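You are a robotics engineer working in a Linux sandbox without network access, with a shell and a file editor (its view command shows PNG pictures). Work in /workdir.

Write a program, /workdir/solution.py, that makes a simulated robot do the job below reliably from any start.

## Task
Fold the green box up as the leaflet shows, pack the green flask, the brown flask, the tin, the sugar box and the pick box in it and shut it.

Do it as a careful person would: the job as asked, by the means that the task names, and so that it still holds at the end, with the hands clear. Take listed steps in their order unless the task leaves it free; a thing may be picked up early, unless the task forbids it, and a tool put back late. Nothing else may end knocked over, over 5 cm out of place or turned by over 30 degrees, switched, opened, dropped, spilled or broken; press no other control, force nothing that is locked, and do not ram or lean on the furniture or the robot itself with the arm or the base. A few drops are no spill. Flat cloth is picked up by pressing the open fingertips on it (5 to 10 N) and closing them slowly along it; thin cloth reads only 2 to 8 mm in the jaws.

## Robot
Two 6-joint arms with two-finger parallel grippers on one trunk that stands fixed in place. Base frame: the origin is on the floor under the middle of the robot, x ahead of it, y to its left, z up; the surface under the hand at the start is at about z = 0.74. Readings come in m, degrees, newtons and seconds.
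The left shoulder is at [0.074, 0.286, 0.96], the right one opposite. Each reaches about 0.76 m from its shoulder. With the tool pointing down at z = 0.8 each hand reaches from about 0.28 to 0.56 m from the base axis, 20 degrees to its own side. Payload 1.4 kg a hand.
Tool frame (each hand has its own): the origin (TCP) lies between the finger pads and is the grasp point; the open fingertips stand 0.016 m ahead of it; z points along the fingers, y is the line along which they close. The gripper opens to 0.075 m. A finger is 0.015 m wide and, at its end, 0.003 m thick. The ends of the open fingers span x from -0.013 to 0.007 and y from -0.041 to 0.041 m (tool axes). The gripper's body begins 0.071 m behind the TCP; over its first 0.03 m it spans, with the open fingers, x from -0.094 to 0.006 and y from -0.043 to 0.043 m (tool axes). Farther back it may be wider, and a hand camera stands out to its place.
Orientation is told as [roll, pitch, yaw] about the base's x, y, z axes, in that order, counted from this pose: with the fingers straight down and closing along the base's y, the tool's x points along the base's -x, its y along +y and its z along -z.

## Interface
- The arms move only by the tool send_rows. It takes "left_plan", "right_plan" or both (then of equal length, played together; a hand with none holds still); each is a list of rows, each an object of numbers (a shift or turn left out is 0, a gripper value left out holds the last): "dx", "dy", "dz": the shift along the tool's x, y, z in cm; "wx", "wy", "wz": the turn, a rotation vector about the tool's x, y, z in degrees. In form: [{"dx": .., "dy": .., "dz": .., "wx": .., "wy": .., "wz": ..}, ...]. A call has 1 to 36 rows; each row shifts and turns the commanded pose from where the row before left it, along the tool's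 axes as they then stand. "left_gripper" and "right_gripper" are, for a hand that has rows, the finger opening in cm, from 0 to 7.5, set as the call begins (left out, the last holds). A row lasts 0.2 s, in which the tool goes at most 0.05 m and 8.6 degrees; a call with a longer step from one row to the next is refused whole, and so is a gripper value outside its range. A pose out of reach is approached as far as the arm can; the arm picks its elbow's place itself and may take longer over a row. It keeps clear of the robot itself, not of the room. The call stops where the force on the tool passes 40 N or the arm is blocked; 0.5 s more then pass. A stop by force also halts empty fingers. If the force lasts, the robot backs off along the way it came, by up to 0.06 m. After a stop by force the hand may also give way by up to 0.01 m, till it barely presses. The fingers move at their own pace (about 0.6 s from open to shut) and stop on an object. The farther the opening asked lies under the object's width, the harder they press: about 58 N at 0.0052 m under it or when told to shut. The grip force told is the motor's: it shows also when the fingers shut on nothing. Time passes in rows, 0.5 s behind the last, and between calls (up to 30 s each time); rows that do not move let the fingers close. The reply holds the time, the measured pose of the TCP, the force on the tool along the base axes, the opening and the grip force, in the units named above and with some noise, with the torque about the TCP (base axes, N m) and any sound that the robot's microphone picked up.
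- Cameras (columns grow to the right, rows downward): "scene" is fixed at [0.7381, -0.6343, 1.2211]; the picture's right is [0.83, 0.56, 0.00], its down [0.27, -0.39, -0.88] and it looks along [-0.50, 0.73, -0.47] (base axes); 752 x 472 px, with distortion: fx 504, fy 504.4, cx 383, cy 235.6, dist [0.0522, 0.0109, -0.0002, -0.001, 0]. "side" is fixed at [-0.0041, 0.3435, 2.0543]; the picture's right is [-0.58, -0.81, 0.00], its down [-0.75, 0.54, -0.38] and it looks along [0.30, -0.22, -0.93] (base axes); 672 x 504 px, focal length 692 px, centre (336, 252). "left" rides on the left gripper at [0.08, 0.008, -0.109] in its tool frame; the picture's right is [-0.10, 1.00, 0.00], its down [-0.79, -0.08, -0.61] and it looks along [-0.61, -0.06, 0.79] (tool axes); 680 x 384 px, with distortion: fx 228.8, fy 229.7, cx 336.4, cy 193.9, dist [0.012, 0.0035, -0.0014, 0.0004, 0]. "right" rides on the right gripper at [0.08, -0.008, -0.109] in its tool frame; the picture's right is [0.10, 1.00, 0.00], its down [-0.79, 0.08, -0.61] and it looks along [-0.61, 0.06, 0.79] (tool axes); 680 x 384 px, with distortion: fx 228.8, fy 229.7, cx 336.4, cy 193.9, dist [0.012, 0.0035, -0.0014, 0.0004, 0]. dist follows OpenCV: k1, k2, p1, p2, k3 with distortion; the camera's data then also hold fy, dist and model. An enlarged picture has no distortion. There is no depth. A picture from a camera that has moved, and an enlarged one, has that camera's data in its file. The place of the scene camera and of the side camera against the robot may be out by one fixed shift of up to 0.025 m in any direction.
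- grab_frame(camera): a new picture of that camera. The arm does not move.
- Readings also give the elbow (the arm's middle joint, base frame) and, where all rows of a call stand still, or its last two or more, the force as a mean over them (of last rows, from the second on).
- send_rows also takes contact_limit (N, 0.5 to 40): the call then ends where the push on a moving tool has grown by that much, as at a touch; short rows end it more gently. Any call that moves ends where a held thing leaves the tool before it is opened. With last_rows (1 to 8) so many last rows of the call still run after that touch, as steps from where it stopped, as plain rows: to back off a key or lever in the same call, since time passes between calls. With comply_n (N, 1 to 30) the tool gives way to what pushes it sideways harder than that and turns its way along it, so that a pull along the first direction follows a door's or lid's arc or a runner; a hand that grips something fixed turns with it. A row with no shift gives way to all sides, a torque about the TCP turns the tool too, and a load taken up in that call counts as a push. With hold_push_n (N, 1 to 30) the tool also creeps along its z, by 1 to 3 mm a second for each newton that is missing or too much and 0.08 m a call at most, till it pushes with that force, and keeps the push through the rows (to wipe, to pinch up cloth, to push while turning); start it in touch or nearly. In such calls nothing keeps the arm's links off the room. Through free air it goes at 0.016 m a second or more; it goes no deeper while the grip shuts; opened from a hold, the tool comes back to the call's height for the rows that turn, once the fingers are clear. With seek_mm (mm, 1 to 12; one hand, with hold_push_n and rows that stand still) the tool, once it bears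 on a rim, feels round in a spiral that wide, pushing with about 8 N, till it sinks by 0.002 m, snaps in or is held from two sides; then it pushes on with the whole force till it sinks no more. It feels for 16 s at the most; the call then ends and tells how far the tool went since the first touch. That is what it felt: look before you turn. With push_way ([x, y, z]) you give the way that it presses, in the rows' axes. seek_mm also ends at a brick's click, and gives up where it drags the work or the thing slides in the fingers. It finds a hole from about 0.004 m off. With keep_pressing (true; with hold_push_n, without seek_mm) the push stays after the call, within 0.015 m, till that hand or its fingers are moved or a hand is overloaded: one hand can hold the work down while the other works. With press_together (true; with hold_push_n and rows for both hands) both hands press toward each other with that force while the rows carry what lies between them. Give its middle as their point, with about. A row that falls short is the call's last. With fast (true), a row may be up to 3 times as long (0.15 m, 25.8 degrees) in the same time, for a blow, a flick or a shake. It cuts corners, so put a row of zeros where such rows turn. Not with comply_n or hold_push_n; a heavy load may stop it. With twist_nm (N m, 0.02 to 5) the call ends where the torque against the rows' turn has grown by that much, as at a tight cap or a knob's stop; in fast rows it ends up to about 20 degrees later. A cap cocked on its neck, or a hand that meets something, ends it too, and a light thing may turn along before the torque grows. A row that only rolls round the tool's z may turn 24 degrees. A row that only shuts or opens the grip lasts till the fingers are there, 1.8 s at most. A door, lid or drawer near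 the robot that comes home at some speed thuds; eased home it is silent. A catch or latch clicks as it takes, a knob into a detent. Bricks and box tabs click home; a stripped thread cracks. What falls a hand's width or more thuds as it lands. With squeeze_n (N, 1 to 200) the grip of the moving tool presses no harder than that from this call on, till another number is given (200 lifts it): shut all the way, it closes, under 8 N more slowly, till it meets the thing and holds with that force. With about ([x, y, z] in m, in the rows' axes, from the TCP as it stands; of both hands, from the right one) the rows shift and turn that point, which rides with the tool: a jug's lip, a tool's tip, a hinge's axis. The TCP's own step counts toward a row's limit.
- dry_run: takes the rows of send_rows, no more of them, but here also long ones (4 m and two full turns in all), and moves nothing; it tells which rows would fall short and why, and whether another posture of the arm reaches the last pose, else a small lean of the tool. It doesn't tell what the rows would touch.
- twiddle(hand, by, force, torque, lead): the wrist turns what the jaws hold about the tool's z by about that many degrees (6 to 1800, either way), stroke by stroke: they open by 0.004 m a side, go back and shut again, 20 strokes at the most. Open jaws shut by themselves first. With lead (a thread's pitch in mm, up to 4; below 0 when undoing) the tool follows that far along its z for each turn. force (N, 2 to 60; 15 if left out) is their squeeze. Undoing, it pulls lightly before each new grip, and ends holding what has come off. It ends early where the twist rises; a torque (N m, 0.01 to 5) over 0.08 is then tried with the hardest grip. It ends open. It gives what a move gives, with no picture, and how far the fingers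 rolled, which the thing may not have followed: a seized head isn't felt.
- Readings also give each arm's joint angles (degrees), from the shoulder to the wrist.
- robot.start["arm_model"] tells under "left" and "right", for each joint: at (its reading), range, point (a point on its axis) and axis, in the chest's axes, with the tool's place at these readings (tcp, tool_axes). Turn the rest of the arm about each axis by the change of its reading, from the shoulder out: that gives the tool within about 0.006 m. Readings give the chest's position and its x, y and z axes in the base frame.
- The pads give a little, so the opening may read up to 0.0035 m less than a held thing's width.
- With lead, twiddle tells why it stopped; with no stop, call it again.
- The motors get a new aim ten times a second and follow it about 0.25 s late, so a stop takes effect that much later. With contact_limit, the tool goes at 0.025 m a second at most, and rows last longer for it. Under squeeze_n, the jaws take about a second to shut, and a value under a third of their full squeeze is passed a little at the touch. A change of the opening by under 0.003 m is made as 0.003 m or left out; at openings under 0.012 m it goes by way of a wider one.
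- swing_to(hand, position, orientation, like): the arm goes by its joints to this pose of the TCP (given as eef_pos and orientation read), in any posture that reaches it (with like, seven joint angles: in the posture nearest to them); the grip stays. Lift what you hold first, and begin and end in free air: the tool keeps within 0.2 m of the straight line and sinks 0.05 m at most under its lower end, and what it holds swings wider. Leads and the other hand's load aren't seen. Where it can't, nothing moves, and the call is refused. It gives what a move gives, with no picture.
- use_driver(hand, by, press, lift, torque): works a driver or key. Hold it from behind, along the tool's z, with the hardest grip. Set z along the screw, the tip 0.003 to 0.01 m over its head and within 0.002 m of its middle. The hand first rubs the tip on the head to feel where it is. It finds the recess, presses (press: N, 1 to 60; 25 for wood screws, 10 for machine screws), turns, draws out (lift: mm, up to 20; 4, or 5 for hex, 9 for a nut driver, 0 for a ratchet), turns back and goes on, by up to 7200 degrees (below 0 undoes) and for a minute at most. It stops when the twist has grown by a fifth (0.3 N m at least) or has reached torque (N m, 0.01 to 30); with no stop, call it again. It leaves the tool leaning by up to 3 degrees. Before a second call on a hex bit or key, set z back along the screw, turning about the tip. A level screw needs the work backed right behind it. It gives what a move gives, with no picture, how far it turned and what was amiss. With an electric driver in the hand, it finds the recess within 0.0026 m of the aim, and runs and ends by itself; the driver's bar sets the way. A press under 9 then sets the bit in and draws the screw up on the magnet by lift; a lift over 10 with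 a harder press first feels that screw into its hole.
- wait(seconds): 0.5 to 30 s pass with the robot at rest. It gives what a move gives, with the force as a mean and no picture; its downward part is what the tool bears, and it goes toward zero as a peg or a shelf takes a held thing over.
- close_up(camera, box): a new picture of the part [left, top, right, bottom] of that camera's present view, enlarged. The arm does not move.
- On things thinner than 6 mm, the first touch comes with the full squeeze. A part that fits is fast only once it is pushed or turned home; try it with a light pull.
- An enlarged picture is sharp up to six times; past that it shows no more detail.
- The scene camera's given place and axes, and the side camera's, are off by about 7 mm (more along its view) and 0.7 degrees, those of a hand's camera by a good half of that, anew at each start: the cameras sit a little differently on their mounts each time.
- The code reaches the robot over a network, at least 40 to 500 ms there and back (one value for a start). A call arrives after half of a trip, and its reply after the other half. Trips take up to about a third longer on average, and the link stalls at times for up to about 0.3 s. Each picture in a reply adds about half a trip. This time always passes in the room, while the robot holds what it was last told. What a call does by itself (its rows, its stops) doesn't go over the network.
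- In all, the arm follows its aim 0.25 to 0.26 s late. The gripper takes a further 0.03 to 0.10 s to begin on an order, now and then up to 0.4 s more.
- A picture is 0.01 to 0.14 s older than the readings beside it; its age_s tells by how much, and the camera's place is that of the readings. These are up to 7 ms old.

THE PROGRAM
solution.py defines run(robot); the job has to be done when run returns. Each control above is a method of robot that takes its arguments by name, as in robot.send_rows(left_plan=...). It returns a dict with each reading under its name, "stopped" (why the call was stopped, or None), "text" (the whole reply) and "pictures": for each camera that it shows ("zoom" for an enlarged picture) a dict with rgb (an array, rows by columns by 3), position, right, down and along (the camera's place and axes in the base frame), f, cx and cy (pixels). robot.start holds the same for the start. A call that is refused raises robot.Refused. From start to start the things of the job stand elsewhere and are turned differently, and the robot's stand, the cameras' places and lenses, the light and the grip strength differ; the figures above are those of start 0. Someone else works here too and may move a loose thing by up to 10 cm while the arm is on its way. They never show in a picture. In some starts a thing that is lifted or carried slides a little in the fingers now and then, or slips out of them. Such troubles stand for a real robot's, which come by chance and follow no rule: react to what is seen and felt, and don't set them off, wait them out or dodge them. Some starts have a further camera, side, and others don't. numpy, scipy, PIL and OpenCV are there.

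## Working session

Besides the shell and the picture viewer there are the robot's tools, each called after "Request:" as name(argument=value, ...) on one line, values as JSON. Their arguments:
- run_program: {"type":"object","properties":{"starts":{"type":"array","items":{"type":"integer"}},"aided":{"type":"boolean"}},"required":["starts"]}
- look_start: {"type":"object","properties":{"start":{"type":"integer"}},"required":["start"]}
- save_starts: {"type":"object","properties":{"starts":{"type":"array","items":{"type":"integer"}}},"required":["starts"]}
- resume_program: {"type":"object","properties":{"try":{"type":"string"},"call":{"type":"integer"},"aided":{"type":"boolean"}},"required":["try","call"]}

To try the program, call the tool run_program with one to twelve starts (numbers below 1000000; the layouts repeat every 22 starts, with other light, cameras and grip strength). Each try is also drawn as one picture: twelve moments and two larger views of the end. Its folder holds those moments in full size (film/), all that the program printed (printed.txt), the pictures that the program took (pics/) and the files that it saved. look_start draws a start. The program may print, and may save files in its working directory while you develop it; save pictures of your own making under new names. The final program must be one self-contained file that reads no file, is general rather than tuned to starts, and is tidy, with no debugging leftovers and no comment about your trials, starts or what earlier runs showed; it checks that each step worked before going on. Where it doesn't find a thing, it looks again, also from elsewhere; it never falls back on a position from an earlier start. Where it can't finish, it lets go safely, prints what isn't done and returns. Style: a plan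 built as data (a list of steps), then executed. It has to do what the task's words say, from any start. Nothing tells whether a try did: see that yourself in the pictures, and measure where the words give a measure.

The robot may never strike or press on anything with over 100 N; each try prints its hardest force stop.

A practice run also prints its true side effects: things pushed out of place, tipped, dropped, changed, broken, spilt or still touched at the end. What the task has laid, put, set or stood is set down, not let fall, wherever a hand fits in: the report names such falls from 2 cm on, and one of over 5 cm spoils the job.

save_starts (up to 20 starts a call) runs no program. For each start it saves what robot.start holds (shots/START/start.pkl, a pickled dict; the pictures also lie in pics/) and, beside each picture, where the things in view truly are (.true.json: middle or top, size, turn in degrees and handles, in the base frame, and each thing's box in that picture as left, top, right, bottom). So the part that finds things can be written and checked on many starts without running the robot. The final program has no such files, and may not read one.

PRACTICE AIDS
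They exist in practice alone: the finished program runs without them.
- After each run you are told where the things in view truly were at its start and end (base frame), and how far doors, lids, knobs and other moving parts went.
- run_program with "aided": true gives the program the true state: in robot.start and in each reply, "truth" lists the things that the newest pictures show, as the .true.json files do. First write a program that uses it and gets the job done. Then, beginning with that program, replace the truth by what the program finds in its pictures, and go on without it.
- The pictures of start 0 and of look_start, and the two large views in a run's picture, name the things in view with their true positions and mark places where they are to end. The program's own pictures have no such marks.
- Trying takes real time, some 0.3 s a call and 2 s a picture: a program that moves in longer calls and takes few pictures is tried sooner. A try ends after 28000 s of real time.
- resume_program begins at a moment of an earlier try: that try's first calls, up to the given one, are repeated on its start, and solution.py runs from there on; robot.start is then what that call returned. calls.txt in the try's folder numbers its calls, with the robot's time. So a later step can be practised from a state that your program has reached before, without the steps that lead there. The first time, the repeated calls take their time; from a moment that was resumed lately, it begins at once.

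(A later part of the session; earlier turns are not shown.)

```bash
cd /workdir && ls && wc -l src/* && cat dev/mk.sh && cat src/h_packing.py
```

```text
__pycache__
dev
pics
runs
shots
solution.py
src
start0
  246 src/a_geometry.py
  131 src/b_box.py
  239 src/c_seeing.py
  125 src/d_goods.py
  154 src/e_hands.py
  221 src/f_bench.py
  320 src/g_folding.py
  268 src/h_packing.py
   69 src/i_plan.py
 1773 total
#!/bin/bash
# mk.sh final | mk.sh [LAST] [RUNDIR FIRST] [extra.py]
cd /workdir; cat src/*.py > solution.py
[ "$1" = final ] && exit
cat dev/rig.py >> solution.py
if [ -n "$2" ]; then d=$(basename $(ls -d runs/$2*)); echo "RESUME, FIRST, LAST = '$d/ck_$3.pkl', $3, ${1:-None}" >> solution.py; echo $d $(grep " CK $3\$" runs/$d/trace.txt); else echo "RESUME, FIRST, LAST = None, 0, ${1:-None}" >> solution.py; fi
[ -n "$4" ] && cat $4 >> solution.py
python -m py_compile solution.py
# ---------------------------------------------------------------- packing
# The tray is turned with its lid away from the robot, so that the goods can be carried low.

PACKING = .26, 80         # the tray's y and yaw
SHUTTING = .28, 0
HANDOVER = .045           # the y at which the right hand lays a good down for the left one
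# Each good's place in the tray, and how far the hand leans away from the side wall there. The tin lies beside
# the brown flask's neck, where there is room for a finger; v is given for that neck toward the front.
SLOTS = {"green flask": (.066, .004, -9), "brown flask": (.016, .004, 0), "tin": (-.031, .031, 0),
         "sugar box": (-.033, -.032, 0), "pick box": (-.075, 0, 9)}
ROOM = np.array([[-.099, -.08], [.099, .066]])        # what the wings and the flap leave free
INNER_WALLS = np.array([(.105, .0725, 0), (-.105, .0725, 0), (-.105, -.077, 0), (.105, -.077, 0)])
CARRY = {"right": .055, "left": .088}                 # the fingertips' height over the table
HOVER = .06
BESIDE, AHEAD = (.45, -.25), (.4, .2)
LOOKOUTS = [*(("right", BESIDE, tip_pose(attitude(*lean), (x, y, .96))) for x, y, lean in (
    (.42, -.26, (180, -5)), (.3, -.26, (180, 5)), (.5, -.26, (180, -20)), (.4, -.4, (270,)), (.4, -.12, (270, 0, -10)))),
            ("left", AHEAD, tip_pose(attitude(180, -5), (.42, .15, .98))), ("left", AHEAD, tip_pose(attitude(180, 5), (.3, .2, .98))),
            ("scene", BESIDE, None), ("scene", AHEAD, None)]
# A grasp: the hand's pose in the good's frame as it takes the good and as it lays it, its opening,
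# and the room that is left round the fingers.
Grasp = namedtuple("Grasp", "take lay opening gap")


def finger_points(opening):
    """Points on the outside of the fingers' ends, in the tool's frame."""
    return TIP + np.array([(x, s * (opening / 2 + y), -up) for s in (-1, 1) for up in (0, .011, .025, .04)
                           for x in (.006, -up / 2, -.007 - up) for y in (0, .003 + up / 3)])


class Packer(Folder):
    """Packs the goods: the right hand lays each down between the arms, and the left one takes it on from there."""

    def __init__(self, robot):
        super().__init__(robot)
        self.lying, self.missed, self.gripped = {}, [], 0

    def handover(self):
        return planar(max(.36, self.room[0] + .06), HANDOVER, TABLE, 180)

    def spot(self, camera, near, span):
        """The poses of the goods that a new picture shows within span of a place."""
        found = {name: X for name, (X, _) in find_goods(self.sight(camera), near, span, self.B).items()}
        self.lying.update(found)
        return found

    def glimpses(self, name):
        """Where a good seems to lie: where it was last seen, then as seen from one place after another."""
        if name in self.lying:
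            yield self.lying.pop(name)
        for camera, near, lookout in LOOKOUTS:
            if lookout is not None:
                self.park("left" if camera == "right" else "right")
                self.travel(camera, self.eased(camera, lookout), 0)
            if name in self.spot(camera, near, .28):
                yield self.lying.pop(name)

    def gap(self, P, X, others):
        """How far the points P keep from the other goods, and from the tray's walls on the side on which X lies."""
        Q = apply(inv(self.B), P)
        beyond = outside(INNER_WALLS, Q[Q[:, 2] < HEM[2]])
        gaps = [-beyond if outside(INNER_WALLS, apply(inv(self.B), X[:3, 3])) < 0 else beyond - .01]
        for name, Y in others.items():
            Q = apply(inv(Y), P)
            gaps.append(outside(GOODS[name].outline, Q[Q[:, 2] < GOODS[name].height]))
        return min(np.concatenate(gaps), default=1)

    @staticmethod
    def stacked(name, X, others):
        """X, raised as far as the good lies on others."""
        P = apply(X, np.vstack([GOODS[name].outline * share for share in (0, .4, .7)]))
        above = np.any([outside(GOODS[other].outline, apply(inv(Y), P)) < -.002 for other, Y in others.items()], 0)
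        return shifted(X, min(.018, .045 * np.mean(above)) * UP)

    def grasp_for(self, h, name, X, to, others, shunned):
        """The grasp with room for the fingers that the arm reaches best both at X and with its camera along the x of to."""
        good, options = GOODS[name], []
        spins = range(0, 360, 30 if good.round else 90 if good.length < .06 and h == "right" else 180)
        for roll in (0, 4, -4, 8, -8, 12, -12):
            for spin, tilt in itertools.product(spins, range(-36, 21, 4)):
                R, width = attitude(spin) @ rot((0, 1, 0), tilt), good.across(spin)
                take = tip_pose(R @ rot((1, 0, 0), roll), (good.hold, 0, .007 + .0002 * abs(roll)))
                lay = planar(0, 0, 0, -spin) @ tip_pose(R, (good.hold, 0, .007))
                reached = [self.arm[h].joints_for(shifted(T, .025 * UP)) for T in (X @ take, to @ lay)]
                margin = min(min(m, q[2] - 30) for q, m in reached)
                for spare in (.024, .016, .01):
                    gap = self.gap(apply(X @ take, finger_points(width + spare)), X, others)
                    if gap > .002:
                        break
                cost = (abs(tilt + 8) + 4 * abs(roll) + 2000 * (width - good.width) + 10 * max(0, 6 - margin) - .1 * margin
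                        + 500 * (.024 - spare) + 4000 * max(0, .002 - gap) + .03 * apart(self.goal(h), X @ take)[1]
                        + 25 * sum(apart(T, X @ take)[1] < 15 for T in shunned))
                options.append((cost, Grasp(take, lay, width + spare, gap)))
            if min(cost for cost, _ in options) < 4 * abs(roll) + 16:
                break
        return min(options, key=lambda option: option[0])[1]

    def shove(self, h, name, X, grasp, others, anyhow):
        """Draws a good into the open with the shut fingertips pressed on its top; tells its new pose, or None."""
        good = GOODS[name]
        rim = apply(X, np.vstack([good.outline, (good.outline + np.roll(good.outline, 1, 0)) / 2])) * [1, 1, 0] + FLOOR * UP

        def room(shift):
            return min(.03, self.gap(rim + shift, X, others))

        shifts = [far * rot(UP, angle)[:, 0] for far in (.012, .024, .04) for angle in range(0, 360, 30)]
        shift = max(shifts, key=lambda d: room(d) + .5 * room(d / 2) + .02 * d @ unit((self.handover() - X)[:3, 3]))
        if room(shift) < room(0) + .004 and not anyhow:
            return None
        T = tip_pose(rot(np.cross(UP, shift), 8) @ (X @ grasp.take)[:3, :3], apply(X, (good.hold, 0, good.height)))
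        T, push = self.eased(h, T), -5 * UP + 2 * unit(shift)
        self.go({h: [Way(shifted(T, .05 * UP), rest=2)]}, {h: 0}, squeeze_n=200)
        self.go({h: [Way(T, speed=.04), Way(force=-5 * UP, rest=1), Way(shifted(T, shift), push, .03, rest=1), Way(),
                     Way(shifted(T, shift + .05 * UP))]})
        return shifted(X, shift)

    def hover(self, h, name, X, to):
        """Brings the open hand over the good that seems to lie at X; tells its pose and the grasp, or None if it is not there."""
        shunned = self.missed
        grasp, stuck = self.grasp_for(h, name, X, to, {}, shunned), len(shunned) % 3 == 2
        for _ in range(6):
            T = X @ grasp.take
            self.missed = shunned + [T]
            low = X[0, 3] < self.B[0, 3] + .05 or X[1, 3] < 0
            self.travel(h, self.eased(h, shifted(T, HOVER * UP)), grasp.opening, CARRY[h] if low else None)
            others = self.spot(h, X[:2, 3], .12)
            if name not in others:
                self.missed = shunned
                return None
            others = {**{other: self.B @ Y for other, Y in self.packed.items()}, **others}
            X = self.stacked(name, others.pop(name), others)
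            grasp = self.grasp_for(h, name, X, to, others, shunned)
            moved = self.shove(h, name, X, grasp, others, stuck) if stuck or grasp.gap < -.003 else None
            if moved is not None:
                X, stuck = moved, False
            elif apart(X @ grasp.take, T)[0] < .025 and apart(X @ grasp.take, T)[1] < 20:
                break
        return X, grasp

    def take_up(self, h, name, X, grasp):
        good, T = GOODS[name], X @ grasp.take
        self.go({h: [Way(self.eased(h, shifted(T, HOVER * UP)), speed=.05), Way(shifted(T, .025 * UP), speed=.05)]}, {h: grasp.opening})
        self.settle(h)
        self.go({h: [Way(T, speed=.04)]})
        if (self.now(h) - self.goal(h))[2, 3] > .008:
            raise Trouble(f"the fingers do not get round the {name}")
        self.go({h: [Way(rest=6)]}, {h: 0}, squeeze_n=good.squeeze)
        if not good.height - .006 < self.width(h) < grasp.opening - .003:
            raise Trouble(f"the {name} is not between the fingers")
        self.carried, self.gripped, self.missed = (h, name, inv(grasp.take)), self.width(h), []

    def holds(self):
        """Whether the carried good is still between the fingers."""
        return self.width(self.carried[0]) > self.gripped - .009

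    def carry(self, T):
        h = self.carried[0]
        self.travel(h, shifted(T, UP * (TABLE + CARRY[h] - apply(T, TIP)[2])), height=CARRY[h])

    def lay(self, T):
        """Sets the carried good down from above, with the hand at T."""
        h, name, _ = self.carried
        self.go({h: [Way(shifted(T, .028 * UP), speed=.06)]})
        self.settle(h)
        self.go({h: [Way(T, speed=.03), Way(force=-1.5 * UP, rest=1)]})
        if not self.holds():
            raise Trouble(f"the {name} has slipped from the fingers")
        self.let_go()
        self.go({h: [Way(rest=2), Way(shifted(T, .03 * UP), speed=.04), Way(shifted(T, .07 * UP))]},
                {h: self.width(h) + .007}, squeeze_n=200)

    def let_go(self):
        """Notes that the carried good now lies about under the hand."""
        (h, name, X), self.carried = self.carried, None
        X = self.now(h) @ X
        self.lying[name] = planar(X[0, 3], X[1, 3], TABLE, yaw_of(X))

    def hand_over(self):
        """Lays the carried good down between the arms."""
        G = inv(self.carried[2])
        T = self.handover() @ planar(0, 0, 0, -np.degrees(np.arctan2(G[1, 0], G[0, 0]))) @ G
        self.carry(T)
        self.lay(T)

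    def slot(self, name):
        """A good's place in the tray, its x toward the front wall."""
        u, v, lean = SLOTS[name]
        neck = np.sign(self.packed["brown flask"][1, 0]) if "brown flask" in self.packed else 1
        return self.B @ pose(rot((0, 1, 0), lean) @ rot(UP, 90), (u, v * neck - .003, THICK / 2 + abs(lean) * .0003))

    def astray(self, *names):
        """Looks into the tray, from two sides if need be; tells the goods that it does not see lie clear of the walls."""
        for view in ("walls", "whole"):
            self.survey(view)
            for name, X in self.spot("left", self.B[:2, 3], .1).items():
                outline = apply(inv(self.B) @ X, GOODS[name].outline)[:, :2]
                if name in names and (ROOM[0] < outline).all() and (outline < ROOM[1]).all():
                    self.packed[name], names = inv(self.B) @ X, [other for other in names if other != name]
            if not names:
                break
        return names

    def pack(self, name):
        self.packed.pop(name, None)
        self.station("middle", *PACKING)
        for X in self.glimpses(name):
            if X[1, 3] < HANDOVER - .04:
                if self.goal("left")[1, 3] < .2:
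                    self.park("left")
                found = self.hover("right", name, X, self.handover())
                if found is None:
                    continue
                self.take_up("right", name, *found)
                self.hand_over()
                X = self.lying[name]
            self.park("right")
            found = self.hover("left", name, X, self.slot(name))
            if found is not None:
                self.take_up("left", name, *found)
                self.carry(self.slot(name) @ found[1].lay)
                if not self.look("left", search=True):
                    raise Trouble("the box is not where it was")
                self.carry(self.slot(name) @ found[1].lay)
                self.lay(self.slot(name) @ found[1].lay)
                if self.astray(name):
                    raise Trouble(f"the {name} does not lie well in the box")
                return
        raise Trouble(f"the {name} is not to be seen")

    def check_goods(self):
        """Turns the tray back for shutting and sees that all goods lie well in it."""
        self.station("middle", *SHUTTING)
        for name in self.astray(*GOODS):
            self.pack(name)
            raise Trouble(f"the {name} had to be packed anew")

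    def shut_lid(self):
        """Pushes the lid over with the right hand while the left one backs the box and guides the flap in."""
        def guide(v, z, lean=22, push=0, rest=0):
            return Way(tip_pose(attitude(180, 0, lean), (0, v + .003, z)), np.array([0, -push, 0]), .04, rest=rest)

        def lid_at(angle, radius=.09, press=0, speed=.08, rest=0):
            return Way(self.behind_lid(min(90, 88 + angle / 45), angle, radius), -press * UP, speed, rest=rest)

        if self.angles["lid"] < 60:
            self.check_goods()
        back, lid = self.angles["back"], self.angles["lid"]
        radius = .133 if lid < 25 else .05
        self.approach("left", guide(.1, .065, 30).pose, 0)
        self.work("left", guide(.095, .03, 30), guide(.084, .025, 30))
        self.travel("right", self.B @ self.behind_lid(back, lid, radius, .025), 0)
        self.work("right", *(Way(self.behind_lid(a, lid, radius), speed=.08) for a in np.linspace(back, 88, 4)),
                  *map(lid_at, np.linspace(lid, max(lid, 55), 5)[1:], np.linspace(radius, .09, 5)[1:]))
        self.go({"left": self.placed([guide(.1, .03, 30), guide(.105, .066)]), "right": self.placed([lid_at(71, press=3, speed=.05)])})
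        self.angles.update(back=90, lid=68)
        self.look("left", ("lid",))
        self.work("left", guide(.092, .066), guide(.08, .061, push=2), guide(.07, .059, push=4, rest=1))
        self.work("right", lid_at(80, press=6, speed=.03, rest=1))
        self.work("left", guide(.085, .07), guide(.11, .12))
        self.work("right", lid_at(90, press=6, speed=.03), Way(force=-14 * UP, rest=3))
        self.dwell(6)
        self.work("right", Way(), Way(self.behind_lid(90, 90, .09, .06)))
        self.angles.update(back=89, lid=91, flap=88)
        self.park("right")
        self.dwell(5)
        self.survey("whole", "back", "lid")
```

```bash
cd /workdir && cat src/a_geometry.py src/b_box.py
```

```text
"""Folds the green mailer box, packs the five goods in it and shuts it.

The left hand folds and packs; the right hand holds the blank, passes the goods over and
pushes the lid. Both arms are calibrated against the flat blank with their own cameras.
Lengths are in m, angles in degrees and forces in N unless a comment says otherwise.
"""
import functools
import itertools
import re
from collections import namedtuple

import cv2
import numpy as np
from scipy import ndimage
from scipy.optimize import least_squares
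from scipy.spatial.transform import Rotation

HANDS = ("left", "right")
TABLE = 0.74
UP = np.array([0, 0, 1.])
TIP = np.array([0, 0, .016])          # the fingertips in the tool's frame
DOWN = np.diag([-1., 1., -1.])        # the tool's axes at orientation 0, 0, 0


class Trouble(Exception):
    """Something did not go as meant; the step is begun anew."""


# ---------------------------------------------------------------- poses

def unit(v):
    return np.asarray(v, float) / (np.linalg.norm(v) + 1e-12)


def rot(axis, angle):
    return cv2.Rodrigues(unit(axis) * np.radians(angle))[0]


def rotvec(R):
    return np.degrees(Rotation.from_matrix(R).as_rotvec())


def pose(R=np.eye(3), p=(0, 0, 0)):
    T = np.eye(4)
    T[:3, :3], T[:3, 3] = R, p
    return T


def planar(x, y, z, yaw=0):
    return pose(rot(UP, yaw), (x, y, z))


def yaw_of(T):
    return np.degrees(np.arctan2(T[1, 0] - T[0, 1], T[0, 0] + T[1, 1]))


def inv(T):
    return pose(T[:3, :3].T, -T[:3, :3].T @ T[:3, 3])


def apply(T, p):
    return np.asarray(p, float) @ T[:3, :3].T + T[:3, 3]


def shifted(T, d):
    return pose(p=d) @ T


def hinged(axis, angle, at):
    R = rot(axis, angle)
    return pose(R, at - R @ at)


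def nudge(T, d):
    """T after a shift d[:3] and a turn d[3:] (radians) along its own axes."""
    return T @ pose(Rotation.from_rotvec(d[3:]).as_matrix(), d[:3])


def blend(A, B, t):
    w = Rotation.from_matrix(A[:3, :3].T @ B[:3, :3]).as_rotvec()
    return pose(A[:3, :3] @ Rotation.from_rotvec(w * t).as_matrix(), A[:3, 3] * (1 - t) + B[:3, 3] * t)


def apart(A, B):
    """The distance and the angle between two poses."""
    D = inv(A) @ B
    return np.linalg.norm(D[:3, 3]), np.linalg.norm(rotvec(D[:3, :3]))


def tool(z, x):
    z = unit(z)
    x = unit(x - z * np.dot(x, z))
    return np.column_stack([x, np.cross(z, x), z])


def attitude(azimuth, a=0, b=0):
    """Fingers down, the camera toward the azimuth, the hand's top leaning by a toward x and by b toward y."""
    return Rotation.from_rotvec(np.radians([-b, a, 0])).as_matrix() @ tool(-UP, rot(UP, azimuth)[:, 0])


def tip_pose(R, p, y=0):
    """The tool's pose with the point y beside the middle of the fingertips at p."""
    return pose(R, np.asarray(p, float) - R @ (0, y, TIP[2]))


# ---------------------------------------------------------------- arms

LIMITS = np.array([[-148, 173], [-88, 118], [2, 175], [-88, 88], [2, 178], [-118, 118.]])
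STIFFNESS = np.array([80, 80, 80, 10, 10, 10])      # N m per radian
SAG = np.array([0, .09, .13, .35, .7, 0])           # unread give, degrees per N m
LATER = np.array([0, 0, 0, .09, .09, .09])          # s by which the wrist lags the big joints


def sign_of(h):
    return 1 if h == "left" else -1


def foot(h):
    return np.array([.06, .3 * sign_of(h), .96])


def read_pose(reply, h):
    R = Rotation.from_euler("xyz", reply[h + "_orientation"], degrees=True).as_matrix()
    return pose(R @ DOWN, reply[h + "_eef_pos"])


def chain(h, q):
    """The tool's pose at the joint angles q, and a point on and the direction of each joint's axis."""
    s = sign_of(h)
    points = foot(h) + [[0, 0, 0], [.02, 0, 0], [.02, 0, .264], [-.04, 0, .509], [-.04, 0, .583], [-.04, 0, .583]]
    axes = np.array([[0, 0, -s], [0, 1, 0], [0, 1, 0], [0, 1, 0], [-s, 0, 0], [0, 1, 0.]])
    M, P, A = np.eye(4), [], []
    for p, a, angle in zip(points, axes, q):
        P.append(apply(M, p))
        A.append(M[:3, :3] @ a)
        M = M @ hinged(a, angle, p)
    return M @ pose(tool((0, -s, 0), (1, 0, 0)), (.064, .1337 * s, 1.543)), np.array(P), np.array(A)


def fk(h, q):
    return chain(h, q)[0]


def ik(h, T):
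    """The joint angles for a pose of the tool, and their least margin to a limit."""
    s, x, z = sign_of(h), T[:3, 0], T[:3, 2]
    wrist = T[:3, 3] - .044 * x - .1663 * z - foot(h)
    out = unit(wrist * [1, 1, 0])
    pitch = np.arctan2(z @ out, z[2])
    pitch += 2 * np.pi * (pitch < -1)
    r, height = wrist @ out - .02 - .074 * np.sin(pitch), wrist[2] - .074 * np.cos(pitch)
    upper, fore, d = .264, np.hypot(.06, .245), np.hypot(r, height)
    bend = np.arccos(np.clip((d * d - upper ** 2 - fore ** 2) / (2 * upper * fore), -1, 1))
    q2 = np.arctan2(r, height) - np.arctan2(fore * np.sin(bend), upper + fore * np.cos(bend))
    q3 = bend + np.arctan2(.06, .245)
    q5 = np.arccos(np.clip(-s * z @ np.cross(UP, out), -1, 1))
    across = np.cos(pitch) * out - np.sin(pitch) * UP
    q6 = np.arctan2(-s * np.cross(across, x) @ z, across @ x)
    q = np.degrees([-s * np.arctan2(out[1], out[0]), q2, q3, pitch - q2 - q3, q5, q6])
    return q, min((q - LIMITS[:, 0]).min(), (LIMITS[:, 1] - q).min(), (upper + fore - d) * 1000)


def weight(h, q):
    """The torque of the arm's own weight on each joint."""
    T, P, A = chain(h, q)
    links = list(zip((1.5, 1, .5, .9), [*(P[1:4] + P[2:5]) / 2, P[4] + T[:3, 2] * .05]))
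    torques = [sum(A[j] @ np.cross(at - P[j], -9.81 * mass * UP) for mass, at in links[j - 1:]) for j in range(1, 5)]
    return np.array([0, *torques, 0])


def strain(h, q, load):
    """How far the joints' aim must lie beyond q to exert load: a force (base axes) and its place (tool axes)."""
    T, P, A = chain(h, q)
    return np.degrees(np.cross(A, apply(T, load[3:]) - P) @ load[:3] / STIFFNESS)


def friction(h, q, load):
    """By how much each joint trails its aim, and by how much it sags."""
    own = weight(h, q)
    net = own - np.radians(strain(h, q, load)) * STIFFNESS
    return [.35, .15, .15, .7, .65, .6] + np.abs(net) * [.15, .15, .19, 1, 1, 0], own * [0, .03, .06, 0, 0, 0]


def camera_mount(h):
    s = sign_of(h)
    return pose(tool((-.61, -.06 * s, .79), (-.0977 * s, .9952, 0)), (.08, .008 * s, -.109))


class Arm:
    """Where a hand truly is for given joint readings, as learnt from its camera's views.

    The offsets of the joints, of the arm's foot and of the camera's mount are fitted; what they
    leave over is kept as a smooth function of the joint angles.
    """
    PRIOR = np.r_[2, 2, 2, 5, 2, 2, 20, 20, 12, .4, .4, 4, 4, 4, .5, .5, .5]      # degrees and mm
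    SPREAD = np.array([5, 2, 1.5, .2, .2, .2])
    NOISE = np.array([.8, .8, .8, .2, .2, .2])

    def __init__(self, h):
        self.h, self.x, self.seen, self.rest = h, np.zeros(17), [], None

    @staticmethod
    def likeness(A, B):
        return np.exp(-.5 * (((A[:, None] - B[None]) / [35, 25, 25, 50, 70, 200]) ** 2).sum(-1))

    def rigid(self, q, x):
        base = pose(p=foot(self.h) - .04 * UP)
        return nudge(base, np.r_[x[6:9] / 1000, np.radians(x[9:11]), 0]) @ inv(base) @ fk(self.h, q + x[:6])

    def mount(self, x=None):
        x = self.x if x is None else x
        return nudge(camera_mount(self.h), np.r_[x[11:14] / 1000, np.radians(x[14:])])

    def true_pose(self, q):
        T = self.rigid(q + weight(self.h, q) * SAG, self.x)
        if self.rest is None:
            return T
        d = (self.likeness(q[None], self.rest[0]) @ self.rest[1])[0]
        return pose(Rotation.from_rotvec(np.radians(d[3:])).as_matrix() @ T[:3, :3], T[:3, 3] + d[:3] / 1000)

    def joints_for(self, T):
        aim = T
        for _ in range(4):
            q = ik(self.h, aim)[0]
            true, read = self.true_pose(q), fk(self.h, q)
            aim = pose(T[:3, :3] @ true[:3, :3].T @ read[:3, :3], read[:3, 3] + T[:3, 3] - true[:3, 3])
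        return ik(self.h, aim)

    def learn(self, q, camera):
        self.seen.append((q, q + weight(self.h, q) * SAG, camera))
        Q = np.array([s[0] for s in self.seen])
        spreads = [self.likeness(Q, Q) * s ** 2 + np.eye(len(Q)) * n ** 2 for s, n in zip(self.SPREAD, self.NOISE)]
        whiten = [np.linalg.inv(np.linalg.cholesky(K)) for K in spreads]

        def errors(x):
            pairs = [(C @ inv(self.mount(x)), self.rigid(sagged, x)) for _, sagged, C in self.seen]
            return np.array([np.r_[(A - B)[:3, 3] * 1000, rotvec(A[:3, :3] @ B[:3, :3].T)] for A, B in pairs]).T

        def misfit(x):
            return np.concatenate([W @ e for W, e in zip(whiten, errors(x))] + [x / self.PRIOR])

        self.x = least_squares(misfit, self.x, max_nfev=3).x
        left_over = zip(self.SPREAD, spreads, errors(self.x))
        self.rest = Q, np.column_stack([s ** 2 * np.linalg.solve(K, e) for s, K, e in left_over])


# ---------------------------------------------------------------- the box
# Its frame lies in the middle of the base: u runs away from the robot, v toward the front wall.

THICK = .0028
Panel = namedtuple("Panel", "parent at axis outline")


def make_panels():
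    """The blank's panels, from their measures in mm: each with its crease and its outline."""
    def both(half):
        return half + [(-u, v) for u, v in half[::-1]]

    table = {
        "base": (None, (0, 0), (0, 0), both([(106.4, -81.6), (106.4, 81.8)])),
        "front": ("base", (0, 81.8), (1, 0), both([(107.8, 81.8), (107.8, 135)])),
        "top": ("front", (0, 135), (1, 0), both([(103.6, 135), (103.6, 142)])),
        "inner": ("top", (0, 142), (1, 0),
                  both([(103.3, 142), (100.3, 192.2), (77, 192.2), (74.5, 195.5), (44, 195.5), (41.5, 192.2)])),
        "back": ("base", (0, -81.6), (-1, 0), both([(106.4, -134.6), (106.4, -81.6)])),
        "lid": ("back", (0, -134.6), (-1, 0), both([(102.4, -287.5), (102.4, -134.6)])),
        "flap": ("lid", (0, -287.5), (-1, 0), both([(85.3, -331.5), (98, -287.5)]))}
    wall = [(106.4, -78.3), (159.5, -78.3), (159.5, 78.3), (106.4, 78.3)]
    ear = [(110, 78.3), (157.5, 78.3), (157.5, 118), (147.5, 138), (110, 138)]
    wing = [(101.9, -280.7), (146.8, -262), (146.8, -189.5), (137.5, -171), (129, -158), (120, -148.8),
            (110.5, -142.8), (101.9, -140.8)]
    for side, s in (("far", 1), ("near", -1)):
        def mirrored(points, t=1):
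            return [(s * u, t * v) for u, v in points][::s * t]
        table[side] = ("base", (s * 106.4, 0), (0, -s), mirrored(wall))
        table[side + " front ear"] = (side, (s * 133, 78.3), (1, 0), mirrored(ear))
        table[side + " back ear"] = (side, (s * 133, -78.3), (-1, 0), mirrored(ear, -1))
        table[side + " wing"] = ("lid", (s * 101.9, -211), (0, -s), mirrored(wing))
    return {name: Panel(parent, np.array([*at, 0]) / 1000, np.array([*axis, 0.]),
                        np.array([(u, v, 0) for u, v in outline]) / 1000)
            for name, (parent, at, axis, outline) in table.items()}


PANELS = make_panels()
NAMES = list(PANELS)
FLAT = dict.fromkeys(NAMES[1:], 0.)


def frames(B, angles):
    """The pose of each panel of a box that stands at B."""
    F = {"base": B}
    for name in NAMES[1:]:
        panel = PANELS[name]
        F[name] = F[panel.parent] @ hinged(panel.axis, angles.get(name, 0), panel.at)
    return F


def hangs_on(name, other):
    return name is not None and (name == other or hangs_on(PANELS[name].parent, other))


def inside(outline, P):
    a, b = outline[:, None], np.roll(outline, -1, 0)[:, None]
    x, y = P[None, :, 0], P[None, :, 1]
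    at = (b[..., 0] - a[..., 0]) * (y - a[..., 1]) / (b[..., 1] - a[..., 1] + 1e-12) + a[..., 0]
    return (((a[..., 1] > y) != (b[..., 1] > y)) & (x < at)).sum(0) % 2 == 1


def outside(outline, P):
    """How far each of the points P lies outside a convex, counter-clockwise outline; below 0 inside it."""
    out = np.array([unit(np.cross(b - a, UP)) for a, b in zip(outline, np.roll(outline, -1, 0))])
    return (P @ out.T - (outline * out).sum(1)).max(-1)


def first_hit(F, eye, P):
    """Where the rays from eye through the points P first meet a panel, as a share of the way to P."""
    first = np.full(len(P), np.inf)
    for name, panel in PANELS.items():
        I = inv(F[name])
        e = apply(I, eye)
        d = apply(I, P) - e
        t = -e[2] / np.where(np.abs(d[:, 2]) < 1e-9, 1e-9, d[:, 2])
        first = np.where((t > 0) & (t < first) & inside(panel.outline, e + d * t[:, None]), t, first)
    return first


class Marks:
    """Points along the panels' outlines and on their faces, to compare with a picture."""

    def __init__(self):
        edge, face = [], []
        for i, (name, panel) in enumerate(PANELS.items()):
            joined = [p.outline for n, p in PANELS.items() if n == panel.parent or p.parent == name]
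            for a, b in zip(panel.outline, np.roll(panel.outline, -1, 0)):
                count, along = round(np.linalg.norm(b - a) / .006), unit(b - a)
                out = np.cross(along, UP)
                for s in (np.arange(count) + .5) / count if count > 1 else ():
                    p = a + (b - a) * s
                    edge.append((i, *p, *along, *out, not any(inside(o, p[None] + out * .005)[0] for o in joined)))
            low, high = panel.outline.min(0), panel.outline.max(0)
            grid = np.array([(u, v, 0) for u in np.arange(low[0] + .007, high[0] - .004, .013)
                             for v in np.arange(low[1] + .007, high[1] - .004, .013)]).reshape(-1, 3)
            face += [(i, *p) for p in grid[inside(panel.outline, grid)]]
        edge, face = np.array(edge), np.array(face)
        self.panel, self.cut = edge[:, 0].astype(int), edge[:, 10] > 0
        self.front_ear, self.back_ear = (np.array([ear in name for name in NAMES])[self.panel] for ear in ("front ear", "back ear"))
        self.point, self.along, self.out = edge[:, 1:4], edge[:, 4:7], edge[:, 7:10]
        self.face_panel, self.face = face[:, 0].astype(int), face[:, 1:]
        self.hangs = np.array([[hangs_on(name, other) for other in NAMES] for name in NAMES])

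    def faces(self, F):
        T = np.array([F[name] for name in NAMES])[self.face_panel]
        return np.einsum("nij,nj->ni", T[:, :3, :3], self.face) + T[:, :3, 3]


MARKS = Marks()


class Crease:
    """A panel's crease as it lies in the room, at a place along it."""

    def __init__(self, F, name, along):
        panel = PANELS[name]
        parent, flat = F[panel.parent], np.cross(UP, panel.axis)
        self.length = ((panel.outline - panel.at) @ flat).max()
        self.at = apply(parent, np.where(panel.axis != 0, along, panel.at))
        self.flat, self.up, self.axis = (parent[:3, :3] @ d for d in (flat, UP, panel.axis))

    def out(self, angle):
        """The direction from the crease along the panel, folded by that angle."""
        return rot(self.axis, angle) @ self.flat

    def inward(self, angle):
        """The direction in which the panel folds on."""
        return rot(self.axis, angle) @ self.up
```

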